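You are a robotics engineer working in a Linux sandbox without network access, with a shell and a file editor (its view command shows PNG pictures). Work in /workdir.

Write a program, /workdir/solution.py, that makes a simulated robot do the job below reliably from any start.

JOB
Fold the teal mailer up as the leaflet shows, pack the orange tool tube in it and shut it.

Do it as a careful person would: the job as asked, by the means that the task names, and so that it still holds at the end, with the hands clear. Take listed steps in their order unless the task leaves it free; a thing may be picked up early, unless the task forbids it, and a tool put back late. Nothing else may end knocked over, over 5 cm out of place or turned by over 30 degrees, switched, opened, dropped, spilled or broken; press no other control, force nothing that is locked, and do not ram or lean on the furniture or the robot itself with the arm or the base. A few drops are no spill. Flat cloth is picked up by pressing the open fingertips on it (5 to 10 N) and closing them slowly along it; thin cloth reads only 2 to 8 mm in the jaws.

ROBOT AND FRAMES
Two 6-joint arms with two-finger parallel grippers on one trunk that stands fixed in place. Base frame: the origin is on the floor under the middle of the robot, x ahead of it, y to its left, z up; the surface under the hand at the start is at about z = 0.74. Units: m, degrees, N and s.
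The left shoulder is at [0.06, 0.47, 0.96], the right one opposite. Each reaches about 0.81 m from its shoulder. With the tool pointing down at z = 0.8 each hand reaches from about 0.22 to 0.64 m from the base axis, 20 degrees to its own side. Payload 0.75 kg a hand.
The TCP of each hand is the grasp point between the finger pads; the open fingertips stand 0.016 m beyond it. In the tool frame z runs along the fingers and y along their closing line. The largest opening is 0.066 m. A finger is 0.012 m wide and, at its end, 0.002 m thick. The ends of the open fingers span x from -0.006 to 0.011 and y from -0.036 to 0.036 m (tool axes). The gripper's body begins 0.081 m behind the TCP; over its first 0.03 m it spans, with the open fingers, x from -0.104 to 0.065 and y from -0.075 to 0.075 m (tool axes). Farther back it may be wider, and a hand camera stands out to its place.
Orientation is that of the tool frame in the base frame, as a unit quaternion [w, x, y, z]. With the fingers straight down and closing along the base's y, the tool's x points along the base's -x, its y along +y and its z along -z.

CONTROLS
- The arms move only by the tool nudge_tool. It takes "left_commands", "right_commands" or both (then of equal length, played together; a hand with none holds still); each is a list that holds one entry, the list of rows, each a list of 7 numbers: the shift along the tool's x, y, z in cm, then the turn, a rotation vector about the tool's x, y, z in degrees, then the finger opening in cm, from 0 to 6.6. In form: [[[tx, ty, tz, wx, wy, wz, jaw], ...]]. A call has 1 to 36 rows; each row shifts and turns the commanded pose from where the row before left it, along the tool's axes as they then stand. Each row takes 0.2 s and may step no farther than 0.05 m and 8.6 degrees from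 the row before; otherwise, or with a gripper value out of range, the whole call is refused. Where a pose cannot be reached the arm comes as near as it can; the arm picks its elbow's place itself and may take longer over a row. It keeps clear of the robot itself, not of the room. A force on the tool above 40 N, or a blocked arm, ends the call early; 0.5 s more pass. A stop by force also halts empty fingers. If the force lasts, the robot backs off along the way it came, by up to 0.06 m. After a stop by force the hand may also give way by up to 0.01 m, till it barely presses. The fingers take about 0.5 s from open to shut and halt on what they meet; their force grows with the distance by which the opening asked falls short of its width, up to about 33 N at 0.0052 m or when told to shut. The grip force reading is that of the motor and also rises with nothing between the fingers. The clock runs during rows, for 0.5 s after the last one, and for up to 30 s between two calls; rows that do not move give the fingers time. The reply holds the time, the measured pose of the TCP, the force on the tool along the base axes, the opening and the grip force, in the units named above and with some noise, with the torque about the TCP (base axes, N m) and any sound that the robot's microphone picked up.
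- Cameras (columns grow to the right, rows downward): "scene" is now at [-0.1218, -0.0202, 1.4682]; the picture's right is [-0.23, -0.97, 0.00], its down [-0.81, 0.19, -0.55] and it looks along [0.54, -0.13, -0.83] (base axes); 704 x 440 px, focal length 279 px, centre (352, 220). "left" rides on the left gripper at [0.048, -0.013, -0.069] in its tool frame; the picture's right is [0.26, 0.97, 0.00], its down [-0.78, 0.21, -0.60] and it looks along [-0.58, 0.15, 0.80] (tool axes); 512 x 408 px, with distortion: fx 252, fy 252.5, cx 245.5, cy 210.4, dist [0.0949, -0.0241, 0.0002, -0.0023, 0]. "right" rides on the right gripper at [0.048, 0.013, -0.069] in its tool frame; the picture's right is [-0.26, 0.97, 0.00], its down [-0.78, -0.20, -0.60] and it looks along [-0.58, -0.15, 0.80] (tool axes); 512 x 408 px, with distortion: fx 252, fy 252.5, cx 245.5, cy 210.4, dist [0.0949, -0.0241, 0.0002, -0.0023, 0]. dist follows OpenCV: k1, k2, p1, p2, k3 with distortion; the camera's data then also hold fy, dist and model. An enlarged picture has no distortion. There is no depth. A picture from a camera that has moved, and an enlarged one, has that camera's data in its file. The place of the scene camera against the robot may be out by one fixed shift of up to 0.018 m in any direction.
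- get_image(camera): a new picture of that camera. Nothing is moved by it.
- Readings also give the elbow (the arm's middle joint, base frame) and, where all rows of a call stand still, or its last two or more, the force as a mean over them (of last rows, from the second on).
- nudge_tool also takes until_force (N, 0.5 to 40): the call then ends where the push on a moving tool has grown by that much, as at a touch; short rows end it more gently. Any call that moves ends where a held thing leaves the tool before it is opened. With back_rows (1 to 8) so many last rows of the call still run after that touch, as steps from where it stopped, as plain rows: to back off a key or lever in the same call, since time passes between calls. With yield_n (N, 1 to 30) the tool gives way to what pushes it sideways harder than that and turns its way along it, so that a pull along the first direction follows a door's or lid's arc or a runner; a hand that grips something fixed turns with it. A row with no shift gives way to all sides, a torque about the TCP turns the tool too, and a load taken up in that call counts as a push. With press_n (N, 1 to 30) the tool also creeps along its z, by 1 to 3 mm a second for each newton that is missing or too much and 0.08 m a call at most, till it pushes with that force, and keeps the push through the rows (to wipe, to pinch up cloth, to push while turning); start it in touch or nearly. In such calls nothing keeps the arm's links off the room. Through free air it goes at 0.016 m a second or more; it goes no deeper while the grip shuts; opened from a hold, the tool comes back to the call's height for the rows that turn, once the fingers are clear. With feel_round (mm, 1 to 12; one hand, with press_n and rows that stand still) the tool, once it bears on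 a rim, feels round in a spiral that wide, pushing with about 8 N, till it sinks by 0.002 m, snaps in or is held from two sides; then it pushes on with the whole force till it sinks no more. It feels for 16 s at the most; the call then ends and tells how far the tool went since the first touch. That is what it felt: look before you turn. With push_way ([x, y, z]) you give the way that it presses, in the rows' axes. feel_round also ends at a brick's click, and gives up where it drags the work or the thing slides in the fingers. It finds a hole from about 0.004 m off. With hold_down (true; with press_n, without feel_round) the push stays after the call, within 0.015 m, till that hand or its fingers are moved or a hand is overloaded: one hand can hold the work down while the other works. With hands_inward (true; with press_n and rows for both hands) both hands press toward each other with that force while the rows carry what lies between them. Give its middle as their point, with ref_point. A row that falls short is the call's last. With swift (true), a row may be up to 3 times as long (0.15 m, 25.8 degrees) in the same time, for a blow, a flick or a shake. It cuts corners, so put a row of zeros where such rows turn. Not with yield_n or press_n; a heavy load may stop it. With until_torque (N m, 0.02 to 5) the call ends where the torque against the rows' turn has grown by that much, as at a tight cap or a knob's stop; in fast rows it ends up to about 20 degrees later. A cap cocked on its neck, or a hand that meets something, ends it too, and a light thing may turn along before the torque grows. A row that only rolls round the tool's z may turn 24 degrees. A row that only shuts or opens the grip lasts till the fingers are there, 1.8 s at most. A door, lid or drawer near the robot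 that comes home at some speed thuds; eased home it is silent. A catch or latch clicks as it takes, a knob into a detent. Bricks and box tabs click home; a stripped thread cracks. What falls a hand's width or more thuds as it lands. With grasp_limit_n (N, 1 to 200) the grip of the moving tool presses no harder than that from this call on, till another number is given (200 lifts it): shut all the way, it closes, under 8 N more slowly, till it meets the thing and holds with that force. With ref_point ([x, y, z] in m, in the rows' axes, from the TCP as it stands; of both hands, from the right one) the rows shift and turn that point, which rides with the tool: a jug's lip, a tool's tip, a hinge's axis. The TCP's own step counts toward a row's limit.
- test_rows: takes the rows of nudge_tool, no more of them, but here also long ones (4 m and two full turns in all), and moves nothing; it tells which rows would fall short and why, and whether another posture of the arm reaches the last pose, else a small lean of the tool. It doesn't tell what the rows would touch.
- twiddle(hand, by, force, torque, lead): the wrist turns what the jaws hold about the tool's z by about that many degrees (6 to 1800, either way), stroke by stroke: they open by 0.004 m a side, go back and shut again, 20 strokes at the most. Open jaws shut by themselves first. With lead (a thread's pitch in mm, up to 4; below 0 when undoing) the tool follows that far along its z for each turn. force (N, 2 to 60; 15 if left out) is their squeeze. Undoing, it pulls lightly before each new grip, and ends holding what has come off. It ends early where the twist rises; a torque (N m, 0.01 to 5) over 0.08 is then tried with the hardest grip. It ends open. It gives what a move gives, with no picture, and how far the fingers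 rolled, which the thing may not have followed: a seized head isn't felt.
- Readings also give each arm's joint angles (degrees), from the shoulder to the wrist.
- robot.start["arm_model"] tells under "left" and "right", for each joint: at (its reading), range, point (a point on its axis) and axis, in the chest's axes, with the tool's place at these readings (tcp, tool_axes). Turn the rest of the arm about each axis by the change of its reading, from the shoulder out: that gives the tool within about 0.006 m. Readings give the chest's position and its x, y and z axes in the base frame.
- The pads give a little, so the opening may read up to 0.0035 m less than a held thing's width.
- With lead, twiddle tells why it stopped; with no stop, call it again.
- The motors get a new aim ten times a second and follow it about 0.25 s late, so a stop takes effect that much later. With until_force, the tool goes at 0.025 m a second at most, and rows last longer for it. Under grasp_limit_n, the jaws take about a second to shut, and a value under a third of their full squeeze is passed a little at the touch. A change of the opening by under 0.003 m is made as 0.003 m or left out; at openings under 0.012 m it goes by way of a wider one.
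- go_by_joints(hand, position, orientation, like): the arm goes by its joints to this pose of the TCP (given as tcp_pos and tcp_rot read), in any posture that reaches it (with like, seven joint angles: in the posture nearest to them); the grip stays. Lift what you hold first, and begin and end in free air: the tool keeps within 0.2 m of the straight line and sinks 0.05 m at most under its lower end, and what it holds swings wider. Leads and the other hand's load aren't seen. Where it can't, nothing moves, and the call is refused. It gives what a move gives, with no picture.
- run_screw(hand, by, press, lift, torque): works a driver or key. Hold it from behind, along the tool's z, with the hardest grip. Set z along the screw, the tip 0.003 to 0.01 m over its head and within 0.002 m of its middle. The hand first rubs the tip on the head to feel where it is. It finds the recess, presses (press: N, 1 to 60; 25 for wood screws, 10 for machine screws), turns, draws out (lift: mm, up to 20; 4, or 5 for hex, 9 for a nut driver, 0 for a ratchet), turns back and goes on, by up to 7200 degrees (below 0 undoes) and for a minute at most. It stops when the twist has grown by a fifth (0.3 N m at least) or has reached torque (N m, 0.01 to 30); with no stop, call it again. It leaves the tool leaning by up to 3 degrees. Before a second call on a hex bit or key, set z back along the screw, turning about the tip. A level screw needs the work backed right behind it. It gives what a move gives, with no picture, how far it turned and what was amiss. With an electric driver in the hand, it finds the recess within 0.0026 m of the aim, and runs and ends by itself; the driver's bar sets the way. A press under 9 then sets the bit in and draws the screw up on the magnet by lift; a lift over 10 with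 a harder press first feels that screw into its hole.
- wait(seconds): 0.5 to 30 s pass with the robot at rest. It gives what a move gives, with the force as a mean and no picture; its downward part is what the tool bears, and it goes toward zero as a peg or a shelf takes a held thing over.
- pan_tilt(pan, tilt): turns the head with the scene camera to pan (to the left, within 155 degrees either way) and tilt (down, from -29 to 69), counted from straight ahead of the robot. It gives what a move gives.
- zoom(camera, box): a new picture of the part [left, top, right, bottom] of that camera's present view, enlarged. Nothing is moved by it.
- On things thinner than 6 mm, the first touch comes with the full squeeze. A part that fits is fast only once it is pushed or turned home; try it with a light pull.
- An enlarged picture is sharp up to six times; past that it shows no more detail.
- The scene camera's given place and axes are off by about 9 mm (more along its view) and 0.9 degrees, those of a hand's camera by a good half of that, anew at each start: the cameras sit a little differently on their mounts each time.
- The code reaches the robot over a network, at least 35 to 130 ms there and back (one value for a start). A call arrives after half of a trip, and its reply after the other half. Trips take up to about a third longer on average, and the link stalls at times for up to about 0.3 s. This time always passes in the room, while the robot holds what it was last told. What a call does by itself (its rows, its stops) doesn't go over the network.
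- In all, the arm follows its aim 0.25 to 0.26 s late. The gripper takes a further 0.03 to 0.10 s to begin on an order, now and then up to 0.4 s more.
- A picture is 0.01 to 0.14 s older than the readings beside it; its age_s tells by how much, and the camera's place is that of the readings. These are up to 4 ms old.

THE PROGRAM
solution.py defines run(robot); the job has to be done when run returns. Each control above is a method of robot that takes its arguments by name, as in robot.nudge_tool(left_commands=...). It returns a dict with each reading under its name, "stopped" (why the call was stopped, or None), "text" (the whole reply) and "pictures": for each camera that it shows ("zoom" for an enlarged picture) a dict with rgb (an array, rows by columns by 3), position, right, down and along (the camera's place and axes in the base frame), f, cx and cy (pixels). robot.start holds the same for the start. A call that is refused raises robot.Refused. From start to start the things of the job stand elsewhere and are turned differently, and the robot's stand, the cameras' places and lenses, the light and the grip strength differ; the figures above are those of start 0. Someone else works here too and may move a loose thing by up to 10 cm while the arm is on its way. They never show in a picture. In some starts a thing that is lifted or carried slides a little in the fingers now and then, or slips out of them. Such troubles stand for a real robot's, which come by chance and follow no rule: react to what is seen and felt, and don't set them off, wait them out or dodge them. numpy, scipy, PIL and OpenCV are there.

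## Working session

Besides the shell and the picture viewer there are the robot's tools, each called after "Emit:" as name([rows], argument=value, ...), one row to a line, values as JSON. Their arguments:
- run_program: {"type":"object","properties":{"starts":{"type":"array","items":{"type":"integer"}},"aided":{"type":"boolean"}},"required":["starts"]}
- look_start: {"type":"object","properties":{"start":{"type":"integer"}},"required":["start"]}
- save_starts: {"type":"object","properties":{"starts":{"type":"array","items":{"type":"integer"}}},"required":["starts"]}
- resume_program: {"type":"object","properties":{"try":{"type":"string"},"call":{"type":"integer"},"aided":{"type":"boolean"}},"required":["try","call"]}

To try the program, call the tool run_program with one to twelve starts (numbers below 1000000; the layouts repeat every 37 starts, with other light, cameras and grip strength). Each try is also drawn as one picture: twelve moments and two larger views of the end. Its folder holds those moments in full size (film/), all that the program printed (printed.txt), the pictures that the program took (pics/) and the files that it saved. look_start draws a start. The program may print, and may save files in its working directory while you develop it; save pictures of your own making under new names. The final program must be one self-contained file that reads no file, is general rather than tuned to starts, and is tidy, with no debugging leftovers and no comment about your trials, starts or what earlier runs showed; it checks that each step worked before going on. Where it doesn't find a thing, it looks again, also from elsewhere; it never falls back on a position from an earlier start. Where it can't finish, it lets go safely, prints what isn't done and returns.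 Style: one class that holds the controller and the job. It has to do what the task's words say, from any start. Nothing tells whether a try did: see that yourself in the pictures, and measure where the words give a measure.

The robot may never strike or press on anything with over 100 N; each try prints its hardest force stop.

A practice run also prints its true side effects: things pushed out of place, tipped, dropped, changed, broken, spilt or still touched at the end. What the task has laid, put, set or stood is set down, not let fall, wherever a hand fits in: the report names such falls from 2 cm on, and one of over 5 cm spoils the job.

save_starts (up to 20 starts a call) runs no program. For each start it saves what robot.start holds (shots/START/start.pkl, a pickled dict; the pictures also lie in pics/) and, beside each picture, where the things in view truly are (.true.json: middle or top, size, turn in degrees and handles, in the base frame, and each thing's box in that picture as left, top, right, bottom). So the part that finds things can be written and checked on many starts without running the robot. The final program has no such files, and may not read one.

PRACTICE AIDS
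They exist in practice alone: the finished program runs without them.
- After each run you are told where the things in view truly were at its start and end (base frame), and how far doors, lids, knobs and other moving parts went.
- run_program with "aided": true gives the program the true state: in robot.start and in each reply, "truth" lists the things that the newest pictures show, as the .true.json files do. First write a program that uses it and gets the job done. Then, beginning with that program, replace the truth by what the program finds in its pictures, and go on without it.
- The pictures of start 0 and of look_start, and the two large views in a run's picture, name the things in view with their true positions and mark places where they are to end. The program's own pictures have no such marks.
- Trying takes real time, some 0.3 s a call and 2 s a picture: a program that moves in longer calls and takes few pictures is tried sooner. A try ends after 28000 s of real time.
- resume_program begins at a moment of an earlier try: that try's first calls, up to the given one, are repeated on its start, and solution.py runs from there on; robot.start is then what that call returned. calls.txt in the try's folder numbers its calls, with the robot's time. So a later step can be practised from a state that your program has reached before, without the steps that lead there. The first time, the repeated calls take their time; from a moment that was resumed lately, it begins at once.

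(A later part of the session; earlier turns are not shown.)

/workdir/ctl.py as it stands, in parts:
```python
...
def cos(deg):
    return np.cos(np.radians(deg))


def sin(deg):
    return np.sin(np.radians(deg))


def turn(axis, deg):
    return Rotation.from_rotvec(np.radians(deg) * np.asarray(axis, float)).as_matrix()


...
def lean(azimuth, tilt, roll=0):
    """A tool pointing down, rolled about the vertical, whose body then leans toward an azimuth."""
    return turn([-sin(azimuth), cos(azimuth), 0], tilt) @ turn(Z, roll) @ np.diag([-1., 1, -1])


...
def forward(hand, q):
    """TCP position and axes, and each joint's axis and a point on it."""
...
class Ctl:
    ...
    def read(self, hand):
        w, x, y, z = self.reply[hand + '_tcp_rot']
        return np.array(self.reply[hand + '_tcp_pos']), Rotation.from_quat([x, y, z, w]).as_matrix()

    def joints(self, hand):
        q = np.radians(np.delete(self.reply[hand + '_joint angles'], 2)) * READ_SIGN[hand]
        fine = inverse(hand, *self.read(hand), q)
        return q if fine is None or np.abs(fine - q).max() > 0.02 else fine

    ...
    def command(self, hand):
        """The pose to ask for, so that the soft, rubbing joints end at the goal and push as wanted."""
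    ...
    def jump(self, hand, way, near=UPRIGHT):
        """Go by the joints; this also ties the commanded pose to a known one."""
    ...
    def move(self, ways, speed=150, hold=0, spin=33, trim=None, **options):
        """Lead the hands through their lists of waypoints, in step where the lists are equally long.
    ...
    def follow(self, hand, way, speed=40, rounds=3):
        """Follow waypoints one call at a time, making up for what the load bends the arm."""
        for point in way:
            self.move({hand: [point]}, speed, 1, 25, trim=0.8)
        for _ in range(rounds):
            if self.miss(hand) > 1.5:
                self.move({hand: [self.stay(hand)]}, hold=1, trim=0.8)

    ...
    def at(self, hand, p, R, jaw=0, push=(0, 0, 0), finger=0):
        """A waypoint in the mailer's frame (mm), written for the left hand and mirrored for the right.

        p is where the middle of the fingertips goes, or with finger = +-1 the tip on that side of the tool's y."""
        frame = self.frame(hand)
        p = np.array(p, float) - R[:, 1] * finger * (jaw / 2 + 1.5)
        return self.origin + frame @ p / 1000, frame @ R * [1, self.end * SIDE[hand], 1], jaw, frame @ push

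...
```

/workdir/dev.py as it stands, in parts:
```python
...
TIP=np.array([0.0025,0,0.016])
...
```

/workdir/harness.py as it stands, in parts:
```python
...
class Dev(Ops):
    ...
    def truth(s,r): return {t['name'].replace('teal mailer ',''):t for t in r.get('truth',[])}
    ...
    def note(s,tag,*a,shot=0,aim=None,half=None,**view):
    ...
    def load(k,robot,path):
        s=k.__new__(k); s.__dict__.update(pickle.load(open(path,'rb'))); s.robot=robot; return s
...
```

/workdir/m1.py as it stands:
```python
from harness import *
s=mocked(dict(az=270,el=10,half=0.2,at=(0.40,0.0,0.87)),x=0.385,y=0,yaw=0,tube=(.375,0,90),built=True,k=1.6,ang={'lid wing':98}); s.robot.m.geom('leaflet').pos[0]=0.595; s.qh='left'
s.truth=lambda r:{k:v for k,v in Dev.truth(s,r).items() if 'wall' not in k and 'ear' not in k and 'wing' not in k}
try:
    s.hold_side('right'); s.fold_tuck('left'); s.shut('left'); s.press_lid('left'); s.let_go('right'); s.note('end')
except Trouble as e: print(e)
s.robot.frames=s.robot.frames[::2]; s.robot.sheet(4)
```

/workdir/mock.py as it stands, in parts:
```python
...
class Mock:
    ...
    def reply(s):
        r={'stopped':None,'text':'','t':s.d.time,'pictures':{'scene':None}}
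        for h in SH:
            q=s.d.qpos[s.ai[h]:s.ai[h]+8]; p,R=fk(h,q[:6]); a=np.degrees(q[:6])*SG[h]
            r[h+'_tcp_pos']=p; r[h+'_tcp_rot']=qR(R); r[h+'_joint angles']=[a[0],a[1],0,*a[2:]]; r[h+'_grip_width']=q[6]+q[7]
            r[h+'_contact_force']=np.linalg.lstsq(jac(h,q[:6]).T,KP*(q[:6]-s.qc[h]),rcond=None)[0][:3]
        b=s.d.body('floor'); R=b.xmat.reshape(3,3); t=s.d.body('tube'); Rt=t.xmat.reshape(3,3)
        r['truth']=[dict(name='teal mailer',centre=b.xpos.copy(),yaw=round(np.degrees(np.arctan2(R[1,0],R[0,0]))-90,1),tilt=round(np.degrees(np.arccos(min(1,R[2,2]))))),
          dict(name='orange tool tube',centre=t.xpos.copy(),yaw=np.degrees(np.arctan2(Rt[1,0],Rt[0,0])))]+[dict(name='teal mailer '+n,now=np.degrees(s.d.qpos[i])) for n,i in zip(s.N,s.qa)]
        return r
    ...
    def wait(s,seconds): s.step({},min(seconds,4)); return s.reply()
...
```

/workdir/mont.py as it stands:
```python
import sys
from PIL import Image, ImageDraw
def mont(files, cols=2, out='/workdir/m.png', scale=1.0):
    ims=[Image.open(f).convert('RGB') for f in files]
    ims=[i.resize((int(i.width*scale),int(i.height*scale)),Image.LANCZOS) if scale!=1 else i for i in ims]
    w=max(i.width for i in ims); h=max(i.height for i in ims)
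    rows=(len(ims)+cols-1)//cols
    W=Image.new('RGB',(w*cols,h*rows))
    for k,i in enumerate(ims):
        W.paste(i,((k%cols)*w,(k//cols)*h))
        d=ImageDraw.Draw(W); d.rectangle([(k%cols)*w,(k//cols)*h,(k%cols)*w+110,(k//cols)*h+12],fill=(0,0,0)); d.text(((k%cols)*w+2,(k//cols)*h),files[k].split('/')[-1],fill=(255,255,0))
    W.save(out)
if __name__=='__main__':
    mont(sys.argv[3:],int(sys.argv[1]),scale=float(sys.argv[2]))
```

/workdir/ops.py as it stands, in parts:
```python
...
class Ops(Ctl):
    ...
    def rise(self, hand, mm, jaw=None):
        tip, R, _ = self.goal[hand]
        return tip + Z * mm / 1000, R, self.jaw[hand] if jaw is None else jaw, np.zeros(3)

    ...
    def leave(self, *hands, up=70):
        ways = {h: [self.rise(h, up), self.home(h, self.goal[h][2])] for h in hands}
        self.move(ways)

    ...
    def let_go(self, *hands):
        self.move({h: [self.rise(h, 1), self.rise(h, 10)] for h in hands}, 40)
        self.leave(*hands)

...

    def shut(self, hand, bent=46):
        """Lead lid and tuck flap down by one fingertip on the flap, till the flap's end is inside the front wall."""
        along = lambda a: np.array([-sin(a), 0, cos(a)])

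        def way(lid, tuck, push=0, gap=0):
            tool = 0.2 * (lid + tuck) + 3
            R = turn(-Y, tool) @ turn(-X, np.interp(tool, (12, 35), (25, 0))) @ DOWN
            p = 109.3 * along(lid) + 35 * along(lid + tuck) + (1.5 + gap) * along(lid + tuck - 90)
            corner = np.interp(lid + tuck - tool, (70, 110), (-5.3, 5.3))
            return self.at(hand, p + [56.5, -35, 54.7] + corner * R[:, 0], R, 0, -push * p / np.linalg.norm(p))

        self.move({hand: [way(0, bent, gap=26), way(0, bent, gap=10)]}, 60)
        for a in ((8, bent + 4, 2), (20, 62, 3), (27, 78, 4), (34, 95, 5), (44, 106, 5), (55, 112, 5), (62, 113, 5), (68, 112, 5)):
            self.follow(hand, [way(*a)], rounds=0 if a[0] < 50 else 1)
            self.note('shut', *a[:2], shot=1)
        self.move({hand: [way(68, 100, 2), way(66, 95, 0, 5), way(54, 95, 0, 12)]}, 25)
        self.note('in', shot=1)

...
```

Emit:
resume_program(try="048_start18", call=495, aided=true)

```text
start 18: the program ran to its end; ended at 903 s after 45 calls; force stops 0; side effects: none; picture: runs/050_start18/film.png
truly, at the start (base frame, m): teal mailer middle [0.322, -0.048, 0.741], turned -89.0 degrees; orange tool tube middle [0.538, 0.152, 0.753], turned -7.0 degrees; teal mailer inside top [0.326, -0.048, 0.743], turned -89.0 degrees; teal mailer right back ear middle [0.406, -0.161, 0.741], turned to 0.0 degrees (shut 90.0, open 0.0); teal mailer right wall top middle [0.325, -0.198, 0.741], turned to 0.0 degrees (shut 90.0, open 0.0); teal mailer right outer wall middle [0.325, -0.168, 0.741], turned to -0.0 degrees (shut 90.0, open 0.0); teal mailer right inner wall middle [0.326, -0.228, 0.741], turned to 0.0 degrees (shut 90.0, open 0.0); teal mailer left wall top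 middle [0.319, 0.101, 0.741], turned to 0.0 degrees (shut 90.0, open 0.0); teal mailer left inner wall middle [0.319, 0.131, 0.741], turned to 0.0 degrees (shut 90.0, open 0.0); teal mailer left outer wall middle [0.32, 0.072, 0.741], turned to -0.0 degrees (shut 90.0, open 0.0); teal mailer right lid wing middle [0.49, -0.146, 0.741], turned to 0.0 degrees (shut 90.0, open 0.0); teal mailer right front ear middle [0.243, -0.165, 0.741], turned to -0.0 degrees (shut 90.0, open 0.0); teal mailer left back ear middle [0.402, 0.068, 0.741], turned to 0.0 degrees (shut 90.0, open 0.0); teal mailer back wall middle [0.406, -0.047, 0.741], turned to -0.0 degrees (shut 90.0, open 0.0); teal mailer left front ear middle [0.238, 0.065, 0.741], turned to -0.0 degrees (shut 90.0, open 0.0); teal mailer lid middle [0.487, -0.045, 0.741], turned to -0.0 degrees (shut 90.0, open 0.0)
truly, at the end (base frame, m): teal mailer middle [0.388, 0.002, 0.741], turned -91.0 degrees; orange tool tube middle [0.382, 0.001, 0.756], turned -92.0 degrees; teal mailer inside top [0.392, 0.001, 0.743], turned -91.0 degrees; pin block middle [0.478, 0.585, 0.752], turned -90.0 degrees; teal mailer right lid wing middle [0.408, -0.078, 0.842], turned to 98.4 degrees (shut 90.0, open 0.0); teal mailer tuck flap middle [0.391, 0.001, 0.907], turned to 52.4 degrees (shut 90.0, open 0.0); teal mailer right wall top middle [0.385, -0.089, 0.795], turned to 83.8 degrees (shut 90.0, open 0.0); drilled hub middle [0.439, 0.688, 0.754], turned -110.0 degrees; teal mailer lid middle [0.428, 0.001, 0.847], turned to 17.9 degrees (shut 90.0, open 0.0); yellow hose plug middle [0.475, -0.439, 0.747], turned 0.0 degrees; teal mailer right outer wall middle [0.385, -0.092, 0.768], turned to 89.5 degrees (shut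 90.0, open 0.0); teal mailer left lid wing middle [0.412, 0.08, 0.842], turned to 97.9 degrees (shut 90.0, open 0.0); red hose plug middle [0.385, -0.419, 0.747], turned 0.0 degrees; teal mailer right inner wall middle [0.385, -0.085, 0.769], turned to 95.4 degrees (shut 90.0, open 0.0); blue hose plug middle [0.43, -0.444, 0.747], turned 0.0 degrees; teal mailer right front ear middle [0.353, -0.088, 0.767], turned to 89.5 degrees (shut 90.0, open 0.0)
truly, parts that move: teal mailer right back ear turns from 90 (shut) to 0 (open) degrees: 0 at the start, 0 to 0 on the way, 0 at the end; teal mailer right wall top turns from 90 (shut) to 0 (open) degrees: 0 at the start, 0 to 83.8 on the way, 83.8 at the end; teal mailer right outer wall turns from 90 (shut) to 0 (open) degrees: -0 at the start, -0 to 89.5 on the way, 89.5 at the end; teal mailer right inner wall turns from 90 (shut) to 0 (open) degrees: 0 at the start, 0 to 95.5 on the way, 95.4 at the end; teal mailer left wall top turns from 90 (shut) to 0 (open) degrees: 0 at the start, 0 to 93.2 on the way, 92.9 at the end; teal mailer left inner wall turns from 90 (shut) to 0 (open) degrees: 0 at the start, 0 to 86.3 on the way, 86.3 at the end; teal mailer left outer wall turns from 90 (shut) to 0 (open) degrees: -0 at the start, -0 to 89.5 on the way, 89.5 at the end; teal mailer right lid wing turns from 90 (shut) to 0 (open) degrees: 0 at the start, 0 to 172 on the way, 98.4 at the end
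side held -5.3 90.5 58.3 | l=-1 tf=1 | M[0 0 0] -0 t0 lerr[-2  3 -2]
grip 1.8 | l=1 | M[ 0 -1  1] -0 t0
tuck  | l=1 tf=85 | M[0 0 0] -0 t0 lerr[ 0 -2 10]
bent  | l=1 tf=45 | M[0 0 0] -0 t0
SAVE a 844.1
shut 8.0 50.0 | l=7 tf=47 | M[0 0 0] -0 t0
shut 20.0 62.0 | l=17 tf=62 | M[0 0 0] -0 t0 lerr[5 2 2] lF[ 5 -7  1]
shut 27.0 78.0 | l=27 tf=79 | M[0 0 1] -0 t0 lerr[ 1  0 -2] lF[-1  1  5]
shut 34.0 95.0 | l=37 tf=87 | M[0 0 1] -0 t0 lerr[0 0 3] lF[-5  7  7]
shut 44.0 106.0 | l=52 tf=105 | M[ 0 -1  1] -0 t0 lF[-7  8  5]
shut 55.0 112.0 | l=23 tf=55 | M[ 0 -1  0] -0 t0 lerr[ 3  0 -3] lF[ 2 -3  1]
shut 62.0 113.0 | l=23 tf=55 | M[ 0 -1  0] -0 t0 lF[-1 -1  1]
shut 68.0 112.0 | l=23 tf=55 | M[ 0 -1  0] -0 t0 lF[ 0 -1  2]
in  | l=23 tf=55 | M[ 0 -1  0] -0 t0
pressed -33.9 16.8 40.1 | l=18 | M[ 0 -1  0] -0 t0 lerr[ -5   7 -17]
free  | l=18 tf=54 | M[0 0 0] -0 t0
end  | l=18 tf=52 | M[0 0 0] -0 t0 lerr[ 3 -3  1]
end  | l=18 tf=52 | M[0 0 0] -0 t0 lerr[ 3 -3  1]
```

```bash
cd /workdir && ls runs/050_start18/pics | grep png | tr '\n' ' '; cat runs/050_start18/calls.txt | tail -45 | tr '\n' ';'; python mont.py 3 0.6 $(ls runs/050_start18/pics/*.png | sed -n 5,10p)
```

```text
560_zoom.png 565_zoom.png 570_zoom.png 572_zoom.png 574_zoom.png 577_zoom.png 579_zoom.png 581_zoom.png 583_zoom.png 585_zoom.png 588_zoom.png 591_zoom.png 593_zoom.png 596_zoom.png 599_zoom.png 601_zoom.png 605_zoom.png 607_zoom.png 496 819.8 s go_by_joints;497 822.8 s nudge_tool;498 825.0 s nudge_tool;499 825.1 s zoom;500 828.2 s go_by_joints;501 831.0 s nudge_tool;502 832.2 s nudge_tool;503 833.7 s nudge_tool;504 833.8 s zoom;505 840.2 s nudge_tool;506 840.3 s zoom;507 844.1 s nudge_tool;508 844.2 s zoom;509 848.0 s nudge_tool;510 849.6 s nudge_tool;511 849.6 s zoom;512 851.4 s nudge_tool;513 851.5 s zoom;514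 853.1 s nudge_tool;515 853.2 s zoom;516 854.8 s nudge_tool;517 854.8 s zoom;518 856.2 s nudge_tool;519 856.3 s zoom;520 857.7 s nudge_tool;521 858.7 s nudge_tool;522 858.7 s zoom;523 859.9 s nudge_tool;524 860.9 s nudge_tool;525 861.0 s zoom;526 862.2 s nudge_tool;527 862.2 s zoom;528 864.8 s nudge_tool;529 864.9 s zoom;530 867.5 s nudge_tool;531 870.9 s nudge_tool;532 871.0 s zoom;533 873.0 s nudge_tool;534 873.0 s zoom;535 877.4 s nudge_tool;536 878.9 s nudge_tool;537 882.2 s nudge_tool;538 882.3 s zoom;539 902.9 s wait;540 903.0 s zoom;
```

View /workdir/m.png

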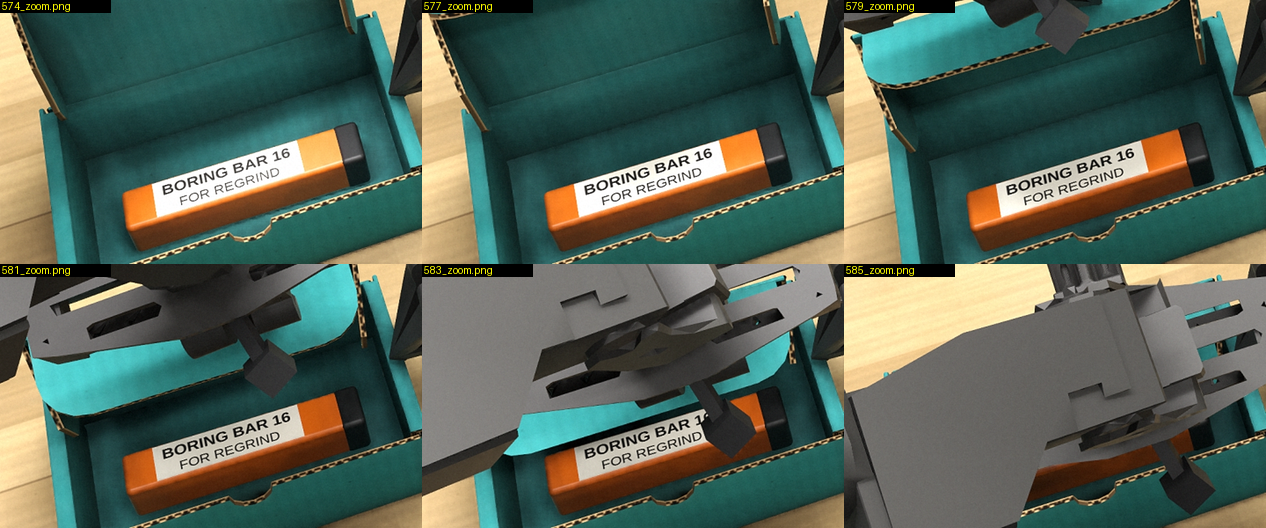

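```bash
cd /workdir
python - <<'E'
s=open('ops.py').read()
i=s.index("    def shut")
s=s[:i]+'''    def shut(self, hand, bent=46, most=113):
        """Lead lid and tuck flap down with a fingertip on each, till the flap's end is inside the front wall."""
        along = lambda a: np.array([-sin(a), 0, cos(a)])
        hinge = np.array([56.5, -10, 54.7])

        def pose(tilt):
            side = np.interp(tilt, (0, 22), (30, 8))
            return turn(-Y, tilt) @ lean(90, side, -90), 5.3 * sin(side) * along(tilt)

        def way(lid, tuck, push=0, gap=0, spare=0, r=35):
            tilt = np.clip(lid + tuck / 2 - 90, 0, 28)
            R, corner = pose(tilt)
            p = 109.3 * along(lid) + r * along(lid + tuck) + (1.5 + gap) * along(lid + tuck - 90)
            jaw = (p @ along(lid + 90) + 1.5) / cos(lid - tilt) - 1.4 + spare
            return self.at(hand, hinge + p + corner + 0.8 * along(tilt + 90), R, jaw, -push * p / np.linalg.norm(p), -1)

        self.move({hand: [way(0, bent - 25, gap=6, spare=20, r=66), way(0, bent - 18, gap=6, spare=20, r=40)]}, 60)
        for a in ((3, bent + 4, 1, 0, 14, 40), (6, 66, 2, 0, 12, 40), (8, 84, 4, 0, 10, 38), (8, 100, 4, 0, 5), (12, 108, 4), (22, 108, 4), (33, 108, 4),
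                  (44, 110, 4), (54, most, 4), (61, most, 4), (67, most - 2, 4)):
            self.follow(hand, [way(*a)], rounds=0 if a[0] < 50 else 1)
            self.note('shut', *a[:2], 1000 * self.reply[hand + '_grip_width'], shot=1)
        R, corner = pose(28)
        for a, force in ((69, 2), (76, 3), (84, 5), (90, 9)):
            p = hinge + 78 * along(a) + 2 * along(a - 90) + corner
            self.move({hand: [self.at(hand, p, R, 60, force * along(a + 90), 1)]}, 30, 1 if a < 90 else 10)
            self.note('shut', a, shot=1)
        self.move({hand: [self.rise(hand, 1), self.rise(hand, 50)]}, 40)
        self.note('free', shot=1)
        self.leave(hand)
'''
open('ops.py','w').write(s)
E
sed -i "s/s.press_lid('left'); //" m1.py; python m1.py | sed 's/\[R [a-z]* ear[^]]*\]//g; s/\[R f-*1|R [a-z]* [0-9]*\]//g' | cut -c1-250 | tail -n +4
```

```text
bent  | tf=44 | M[1 2 0] 0 t0 lerr[ 0  0 -2] rerr[2 2 2] T[ 0 -1 24] [L f1|tuck flap 36] [L f-1|tuck flap 24]    [-47  22  80 -16  46  55]
shut 3.0 50.0 43.8 | l=3 tf=45 | M[1 2 0] -0 t0 lerr[0 0 6] lF[ 18 -18   3] rerr[2 2 2] T[ 0  0 24]    [-46  37  61 -23  62  52]
shut 6.0 66.0 48.3 | l=7 tf=59 | M[1 2 0] 0 t0 lerr[0 0 4] rerr[2 2 2] T[ 0  0 25] [L f-1|tuck flap 2]    [-46  36  66 -24  58  53]
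shut 8.0 84.0 48.2 | l=8 tf=78 | M[1 2 0] -0 t0 lerr[0 0 4] lF[ 4 -5  7] rerr[2 2 2] T[-2  0 28] [L f-1|tuck flap 4]    [-47  36  68 -24  56  53]
shut 8.0 100.0 40.4 | l=10 tf=109 | M[1 2 0] -0 t0 lerr[-3 -1 -8] lF[-4  3 12] rerr[2 2 2] T[-2  1 32] [L f-1|tuck flap 7]    [-47  36  69 -25  54  54]
shut 12.0 108.0 35.5 | l=13 tf=108 | M[1 2 0] -0 t0 lF[ 14 -17   0] rerr[2 2 2] T[-1 -2 24] [L f1|lid 7] [L f-1|tuck flap 7]   [-47  36  72 -25  52  55]
shut 22.0 108.0 37.1 | l=19 tf=99 | M[1 2 0] -0 t0 lerr[3 0 9] lF[  9 -12   4] rerr[2 2 2] T[-1 -1 26] [L f-1|tuck flap 5]   [L f1|lid 3] [-49  35  76 -26  49  55]
shut 33.0 108.0 41.1 | l=32 tf=101 | M[1 2 0] -0 t0 lerr[ 0 -1  5] lF[ 3 -7  5] rerr[2 2 2] T[-3  0 28] [L f-1|tuck flap 6]   [L f1|lid 2] [-50  34  80 -27  46  56]
shut 44.0 110.0 42.1 | l=51 tf=100 | M[3 2 0] -1 t0 lerr[-4 -1 -4] lF[-12  10  16] rerr[2 2 2] T[-7  3 33] [L f-1|tuck flap 6]   [L f1|lid 10] [-56  35  80  -7  43  40]
shut 54.0 113.0 40.3 | l=64 tf=104 | M[8 3 0] -4 t0 lerr[ 0  2 -9] lF[-6  1  3] rerr[2 3 2] T[-4  5 26] [L f1|lid 7] [L f-1|tuck flap 7]   [-63  38  77  18  48  18]
shut 61.0 113.0 39.9 | l=68 tf=101 | M[9 3 0] -4 t0 lerr[ 1  3 -5] lF[-2 -4 -1] rerr[2 3 2] T[-2  0 23] [floor|tube 1] [L f1|lid 2] [L f-1|tuck flap 7]   [front|tuck flap 1] [-66  38  80  30  46   7]
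shut 67.0 111.0 43.4 | l=68 tf=101 | M[10  3  0] -5 t0 lerr[4 2 3] lF[-3  5  5] rerr[2 3 2] T[-1  3 25] [front|tuck flap 1] [L f-1|tuck flap 5]   [-67  39  81  32  45   5]
shut 69.0 | l=69 tf=66 | M[11  3  0] -5 t0 lerr[-1 -1  4] rerr[3 3 2] T[ 1  1 24] [front|tuck flap 2]   [L f1|lid 3] [L f-1|tuck flap 3] [-68  38  83  33  44   2]
shut 76.0 | l=81 tf=58 | M[11  3  0] -5 t0 lerr[-3  0 -6] rerr[2 3 2] T[ 2 -1 25] [L f1|lid 2]   [-69  39  84  34  43   1]
shut 84.0 | l=86 tf=49 | M[11  3  0] -5 t0 lerr[-2  0 -2] rerr[2 3 2] T[-1  2 33] [L f1|lid 10]   [front|tuck flap 3] [-69  40  84  35  42   0]
shut 90.0 | l=86 tf=48 | M[11  2  0] -5 t0 lerr[ 0 -2  4] T[-14   5  50] [front|tuck flap 12] [L f1|lid 21]   [front|L top 2] [front|R top 2] [L f-1|tuck flap 3] [front|L inner 1] [front|R inner 1] [back|L top 3] [back|L inner 2] [back|R top 3] [back
free  | l=58 tf=58 | M[11  2  0] -5 t0 lerr[ 1 -1  4] T[ 0 -4 23] [front|tuck flap 9] [front|L top 2] [front|L inner 1] [front|R top 2] [front|R inner 1]  [back|L top 2] [back|L inner 1] [back|R top 2] [back|R inner 1] [L f1|lid 14] [L f-1|tuck flap 
end  | l=49 tf=58 | M[7 4 0] -6 t0 lerr[ 3  0 -3] T[0 0 2]     [-15  -5 112  32  47   4]
```

```bash
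cd /workdir && cat > solution.py <<'E'
import sys; sys.path.insert(0,'/workdir')
from harness import *
def run(robot):
    s=Dev.load(robot,'/workdir/runs/050_start18/a.pkl'); s.only=None
    s.truth=lambda r:{k:v for k,v in Dev.truth(s,r).items() if 'wall' not in k and 'ear' not in k and 'hose' not in k and 'wing' not in k}
    s.aim=(0,0,110); s.half=25
    s.shut('left'); s.aim=(-20,0,50); s.half=15; s.let_go('right'); s.note('end',shot=1); s.robot.wait(seconds=20); s.note('end',shot=1)
E
```

```text
(no output)
```

Emit:
resume_program(try="050_start18", call=508, aided=true)

```text
start 18: the program ran to its end; ended at 907 s after 43 calls; force stops 0; side effects: none; picture: runs/051_start18/film.png
truly, at the start (base frame, m): teal mailer middle [0.322, -0.048, 0.741], turned -89.0 degrees; orange tool tube middle [0.538, 0.152, 0.753], turned -7.0 degrees; teal mailer inside top [0.326, -0.048, 0.743], turned -89.0 degrees; teal mailer right back ear middle [0.406, -0.161, 0.741], turned to 0.0 degrees (shut 90.0, open 0.0); teal mailer right wall top middle [0.325, -0.198, 0.741], turned to 0.0 degrees (shut 90.0, open 0.0); teal mailer right outer wall middle [0.325, -0.168, 0.741], turned to -0.0 degrees (shut 90.0, open 0.0); teal mailer right inner wall middle [0.326, -0.228, 0.741], turned to 0.0 degrees (shut 90.0, open 0.0); teal mailer left wall top middle [0.319, 0.101, 0.741], turned to 0.0 degrees (shut 90.0, open 0.0); teal mailer left inner wall middle [0.319, 0.131, 0.741], turned to 0.0 degrees (shut 90.0, open 0.0); teal mailer left outer wall middle [0.32, 0.072, 0.741], turned to -0.0 degrees (shut 90.0, open 0.0); teal mailer right lid wing middle [0.49, -0.146, 0.741], turned to 0.0 degrees (shut 90.0, open 0.0);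 teal mailer right front ear middle [0.243, -0.165, 0.741], turned to -0.0 degrees (shut 90.0, open 0.0); teal mailer left back ear middle [0.402, 0.068, 0.741], turned to 0.0 degrees (shut 90.0, open 0.0); teal mailer back wall middle [0.406, -0.047, 0.741], turned to -0.0 degrees (shut 90.0, open 0.0); teal mailer left front ear middle [0.238, 0.065, 0.741], turned to -0.0 degrees (shut 90.0, open 0.0); teal mailer lid middle [0.487, -0.045, 0.741], turned to -0.0 degrees (shut 90.0, open 0.0)
truly, at the end (base frame, m): teal mailer middle [0.387, 0.002, 0.741], turned -92.0 degrees; orange tool tube middle [0.381, 0.001, 0.756], turned -93.0 degrees; teal mailer inside top [0.39, 0.002, 0.743], turned -92.0 degrees; pin block middle [0.478, 0.585, 0.752], turned -90.0 degrees; teal mailer right lid wing middle [0.388, -0.077, 0.825], turned to 98.4 degrees (shut 90.0, open 0.0); teal mailer right wall top middle [0.383, -0.088, 0.795], turned to 83.8 degrees (shut 90.0, open 0.0); drilled hub middle [0.439, 0.688, 0.754], turned -110.0 degrees; yellow hose plug middle [0.475, -0.439, 0.747], turned 0.0 degrees; teal mailer tuck flap middle [0.349, 0.004, 0.87], turned to 67.3 degrees (shut 90.0, open 0.0); teal mailer lid middle [0.406, 0.002, 0.836], turned to 39.9 degrees (shut 90.0, open 0.0); red hose plug middle [0.385, -0.419, 0.747], turned 0.0 degrees; teal mailer right outer wall middle [0.383, -0.091, 0.768], turned to 89.5 degrees (shut 90.0, open 0.0); blue hose plug middle [0.43, -0.444, 0.747], turned 0.0 degrees; teal mailer right inner wall middle [0.383, -0.084, 0.769], turned to 95.4 degrees (shut 90.0, open 0.0); teal mailer left wall top middle [0.39, 0.092, 0.794], turned to 92.7 degrees (shut 90.0, open 0.0); teal mailer back wall middle [0.443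, 0.0, 0.768], turned to 90.8 degrees (shut 90.0, open 0.0)
truly, parts that move: teal mailer right back ear turns from 90 (shut) to 0 (open) degrees: 0 at the start, 0 to 0 on the way, 0 at the end; teal mailer right wall top turns from 90 (shut) to 0 (open) degrees: 0 at the start, 0 to 83.8 on the way, 83.8 at the end; teal mailer right outer wall turns from 90 (shut) to 0 (open) degrees: -0 at the start, -0 to 90 on the way, 89.5 at the end; teal mailer right inner wall turns from 90 (shut) to 0 (open) degrees: 0 at the start, 0 to 95.4 on the way, 95.4 at the end; teal mailer left wall top turns from 90 (shut) to 0 (open) degrees: 0 at the start, 0 to 93.1 on the way, 92.7 at the end; teal mailer left inner wall turns from 90 (shut) to 0 (open) degrees: 0 at the start, 0 to 86.5 on the way, 86.5 at the end; teal mailer left outer wall turns from 90 (shut) to 0 (open) degrees: -0 at the start, -0 to 89.5 on the way, 89.5 at the end; teal mailer right lid wing turns from 90 (shut) to 0 (open) degrees: 0 at the start, 0 to 98.6 on the way, 98.4 at the end
shut 3.0 50.0 43.9 | l=4 tf=46 | M[0 0 0] -0 t0 lerr[3 0 0]
shut 6.0 66.0 47.9 | l=8 tf=56 | M[0 0 0] -0 t0 lerr[2 1 2] lF[ 6 -6  1]
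shut 8.0 84.0 47.9 | l=8 tf=78 | M[0 0 0] -0 t0 lerr[1 1 2] lF[ 5 -5  3]
shut 8.0 100.0 40.3 | l=8 tf=102 | M[0 0 0] -0 t0 lerr[-1  1 -3] lF[ 1 -1  6]
shut 12.0 108.0 34.9 | l=9 tf=103 | M[0 0 0] -0 t0 lerr[2 1 4] lF[ 4 -5  5]
shut 22.0 108.0 35.3 | l=17 tf=104 | M[0 0 0] -0 t0 lerr[3 1 6] lF[ 4 -3  7]
shut 33.0 108.0 41.4 | l=30 tf=108 | M[0 0 0] -0 t0 lF[ 3 -3  5]
shut 44.0 110.0 41.4 | l=43 tf=110 | M[0 0 0] -0 t0 lF[-1 -2  7]
shut 54.0 113.0 38.5 | l=52 tf=116 | M[0 0 0] -0 t0 lF[-5  5  3] rerr[-1 -3 -1]
shut 61.0 113.0 39.6 | l=60 tf=115 | M[0 0 0] -0 t0 lF[-1  0  4] rerr[-1 -3 -1]
shut 67.0 111.0 40.7 | l=67 tf=112 | M[0 0 0] -0 t0 lF[-4  3  6] rerr[-1 -3 -1]
shut 69.0 | l=57 tf=82 | M[0 0 0] -0 t0 lerr[ 6 -1 12] rerr[-1 -3 -1]
shut 76.0 | l=63 tf=73 | M[0 0 0] -0 t0 lerr[ 3 -2 13] rerr[-1 -3 -1]
shut 84.0 | l=71 tf=64 | M[0 0 0] -0 t0 lerr[ 2 -2 15] rerr[-1 -3 -1]
shut 90.0 | l=76 tf=60 | M[ 0 -1  0] -0 t0 lerr[ 3 -2 18] rerr[-1 -3 -1]
free  | l=49 tf=67 | M[ 0 -1  0] -0 t0 lerr[ 3 -5 13] rerr[-1 -3 -1]
end  | l=40 tf=67 | M[-1  0  0] -1 t0 lerr[ 3 -1  3] rerr[ 2 -1 13]
end  | l=40 tf=67 | M[-1  0  0] -1 t0 lerr[ 3 -1  3] rerr[ 2 -1 13]
```

```bash
cd /workdir && cat > solution.py <<'E'
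import sys; sys.path.insert(0,'/workdir')
from harness import *
def run(robot):
    s=Dev.load(robot,'/workdir/runs/050_start18/a.pkl'); s.only=('x',)
    nt=robot.nudge_tool
    class W:
        def __getattr__(w,k): return getattr(robot,k)
        def nudge_tool(w,**k):
            before={h:s.read(h)[0] for h in SIDE}; r=nt(**k)
            if r['stopped']:
                print(len(next(iter(k.values()))[0]),[a for a in k],r['text'][:400].replace('\n',' | '))
                for h in SIDE: print(h,'before',1000*before[h],'read',1000*np.array(r[h+'_tcp_pos']),'sent(end)',1000*s.sent[h][0],'goal',1000*(s.goal[h][0]-s.goal[h][1]@TIP))
            return r
    s.robot=W()
    s.shut('left'); s.let_go('right')
    for h in SIDE:
        s.move({h:[s.rise(h,-20),s.rise(h,0)]},hold=2); a=s.read(h)[0]; c=s.sent[h][0]
        s.jump(h,s.rise(h,0),s.goal[h][2]); s.move({h:[s.rise(h,-20),s.rise(h,0)]},hold=2); print(h,'offset',1000*(a-c-(s.read(h)[0]-s.sent[h][0])),'droop',1000*(s.read(h)[0]-s.sent[h][0]))
E
```

```text
(no output)
```

Emit:
resume_program(try="050_start18", call=508)

```text
start 18: the program ran to its end; ended at 893 s after 30 calls; force stops 0; side effects: none; picture: runs/052_start18/film.png
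truly, at the start (base frame, m): teal mailer middle [0.322, -0.048, 0.741], turned -89.0 degrees; orange tool tube middle [0.538, 0.152, 0.753], turned -7.0 degrees; teal mailer inside top [0.326, -0.048, 0.743], turned -89.0 degrees; teal mailer right back ear middle [0.406, -0.161, 0.741], turned to 0.0 degrees (shut 90.0, open 0.0); teal mailer right wall top middle [0.325, -0.198, 0.741], turned to 0.0 degrees (shut 90.0, open 0.0); teal mailer right outer wall middle [0.325, -0.168, 0.741], turned to -0.0 degrees (shut 90.0, open 0.0); teal mailer right inner wall middle [0.326, -0.228, 0.741], turned to 0.0 degrees (shut 90.0, open 0.0); teal mailer left wall top middle [0.319, 0.101, 0.741], turned to 0.0 degrees (shut 90.0, open 0.0); teal mailer left inner wall middle [0.319, 0.131, 0.741], turned to 0.0 degrees (shut 90.0, open 0.0); teal mailer left outer wall middle [0.32, 0.072, 0.741], turned to -0.0 degrees (shut 90.0, open 0.0); teal mailer right lid wing middle [0.49, -0.146, 0.741], turned to 0.0 degrees (shut 90.0, open 0.0); teal mailer right front ear middle [0.243, -0.165, 0.741], turned to -0.0 degrees (shut 90.0, open 0.0); teal mailer left back ear middle [0.402, 0.068, 0.741], turned to 0.0 degrees (shut 90.0, open 0.0); teal mailer back wall middle [0.406, -0.047, 0.741], turned to -0.0 degrees (shut 90.0, open 0.0); teal mailer left front ear middle [0.238, 0.065, 0.741], turned to -0.0 degrees (shut 90.0, open 0.0); teal mailer lid middle [0.487, -0.045, 0.741], turned to -0.0 degrees (shut 90.0, open 0.0)
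truly, at the end (base frame, m): teal mailer middle [0.385, 0.002, 0.741], turned -90.0 degrees; orange tool tube middle [0.38, 0.001, 0.756], turned -91.0 degrees; teal mailer inside top [0.389, 0.002, 0.743], turned -90.0 degrees; pin block middle [0.478, 0.585, 0.752], turned -90.0 degrees; teal mailer right lid wing middle [0.388, -0.077, 0.822], turned to 98.4 degrees (shut 90.0, open 0.0); teal mailer right wall top middle [0.385, -0.088, 0.795], turned to 83.8 degrees (shut 90.0, open 0.0); yellow hose plug middle [0.475, -0.439, 0.747], turned 0.0 degrees; teal mailer right outer wall middle [0.385, -0.091, 0.768], turned to 89.5 degrees (shut 90.0, open 0.0); red hose plug middle [0.385, -0.419, 0.747], turned 0.0 degrees; drilled hub middle [0.439, 0.688, 0.754], turned -110.0 degrees; teal mailer right inner wall middle [0.385, -0.084, 0.769], turned to 95.4 degrees (shut 90.0, open 0.0); blue hose plug middle [0.43, -0.444, 0.747], turned 0.0 degrees; teal mailer tuck flap middle [0.343, 0.002, 0.866], turned to 64.1 degrees (shut 90.0, open 0.0); teal mailer lid middle [0.403, 0.002, 0.834], turned to 43.3 degrees (shut 90.0, open 0.0); teal mailer right front ear middle [0.353, -0.088, 0.767], turned to 89.5 degrees (shut 90.0, open 0.0); teal mailer left lid wing middle [0.388, 0.082, 0.822], turned to 97.9 degrees (shut 90.0, open 0.0)
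truly, parts that move: teal mailer right back ear turns from 90 (shut) to 0 (open) degrees: 0 at the start, 0 to 0 on the way, 0 at the end; teal mailer right wall top turns from 90 (shut) to 0 (open) degrees: 0 at the start, 0 to 83.8 on the way, 83.8 at the end; teal mailer right outer wall turns from 90 (shut) to 0 (open) degrees: -0 at the start, -0 to 89.9 on the way, 89.5 at the end; teal mailer right inner wall turns from 90 (shut) to 0 (open) degrees: 0 at the start, 0 to 95.4 on the way, 95.4 at the end; teal mailer left wall top turns from 90 (shut) to 0 (open) degrees: 0 at the start, 0 to 93 on the way, 92.8 at the end; teal mailer left inner wall turns from 90 (shut) to 0 (open) degrees: 0 at the start, 0 to 86.5 on the way, 86.5 at the end; teal mailer left outer wall turns from 90 (shut) to 0 (open) degrees: -0 at the start, -0 to 89.5 on the way, 89.5 at the end; teal mailer right lid wing turns from 90 (shut) to 0 (open) degrees: 0 at the start, 0 to 98.5 on the way, 98.4 at the end
5 ['left_commands'] t: 857.8 | left_tcp_pos: [0.3601, -0.008, 0.8501] | left_tcp_rot: [0.172, 0.702, 0.691, -0.003] | left_contact_force: [-1.5, 2.4, 0.6] | left_wrist_torque: [-0.04, -0.07, 0.03] | left_grip_width: 0.0396 | left_grip_force: 4.1 | left_joint angles: [59.5, 36.6, 0.0, 78.5, -6.3, 45.7, -27.8] | left_elbow: [0.1749, 0.2749, 1.1649] | right_tcp_pos: [0.377, -0.099, 0.8071] | right_tcp_rot: [-0.187, 0.636, 0.713, 0.228] | rig
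left before [367.7  -6.6 862.9] read [360.1  -8.  850.1] sent(end) [362.415  -7.95  845.515] goal [359.696  -9.503 848.71 ]
right before [377.2 -99.1 807.3] read [377.  -99.  807.1] sent(end) [ 370.851 -105.38   789.553] goal [ 380.477 -100.883  807.421]
9 ['left_commands'] t: 874.8 | left_tcp_pos: [0.3347, -0.0118, 0.8504] | left_tcp_rot: [0.232, 0.69, 0.678, 0.107] | left_contact_force: [-0.7, 0.2, -0.1] | left_wrist_torque: [-0.06, -0.05, -0.02] | left_grip_width: 0.0601 | left_grip_force: 0.2 | left_joint angles: [67.8, 35.1, 0.0, 84.2, -31.4, 44.1, -3.5] | left_elbow: [0.1441, 0.265, 1.1711] | right_tcp_pos: [0.3767, -0.0997, 0.8064] | right_tcp_rot: [-0.184, 0.636, 0.714, 0.226] | r
left before [329.1 -11.5 810.8] read [334.7 -11.8 850.4] sent(end) [331.233 -17.14  876.769] goal [330.387  -9.424 847.13 ]
right before [376.9 -99.8 806.4] read [376.7 -99.7 806.4] sent(end) [ 370.851 -105.38   789.553] goal [ 380.477 -100.883  807.421]
left offset [ 2.125 -0.436  3.7  ] droop [ -1.374   1.338 -20.3  ]
right offset [ 0.919 -1.235  8.5  ] droop [  2.545   0.463 -18.33 ]
```

```bash
cd /workdir && cat > t13.py <<'E'
from harness import *
s=Dev.load(None,'/workdir/runs/050_start18/a.pkl')
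for h,q in(('right',s.joints('right')),('left',np.radians([-67.8,35.1,84.2,31.4,44.1,3.5])),('left',np.radians([-59.5,36.6,78.5,6.3,45.7,27.8]))):
    s.goal[h]=(forward(h,q)[0],None,q); s.drift[h]=np.zeros(6); s.push[h]=np.zeros(3); s.trim[h]=np.zeros(6)
    print(h,np.degrees(q),1000*(s.command(h)[0]-forward(h,q)[0]))
E
python t13.py; cat runs/051_start18/printed.txt | head -3; grep -h -i "left the tool" runs/0*/printed.txt | head -3
```

```text
right [ 39.659  29.495 107.32   55.268  30.487  77.324] [ 5.18   3.592 13.288]
left [-67.8  35.1  84.2  31.4  44.1   3.5] [ 1.732 -5.072 17.764]
left [-59.5  36.6  78.5   6.3  45.7  27.8] [ 2.621 -4.688 18.698]
shut 3.0 50.0 43.9 | l=4 tf=46 | M[0 0 0] -0 t0 lerr[3 0 0]
shut 6.0 66.0 47.9 | l=8 tf=56 | M[0 0 0] -0 t0 lerr[2 1 2] lF[ 6 -6  1]
shut 8.0 84.0 47.9 | l=8 tf=78 | M[0 0 0] -0 t0 lerr[1 1 2] lF[ 5 -5  3]
ctl.Trouble: stopped in row 3 (left hand): the held thing left the tool; the commanded pose is now the measured one
['stopped in row 3 (left hand): the held thing left the tool; the commanded pose is now the measured one'] [-2.2, 4.9, -1.8] 0.0227 2.6
```

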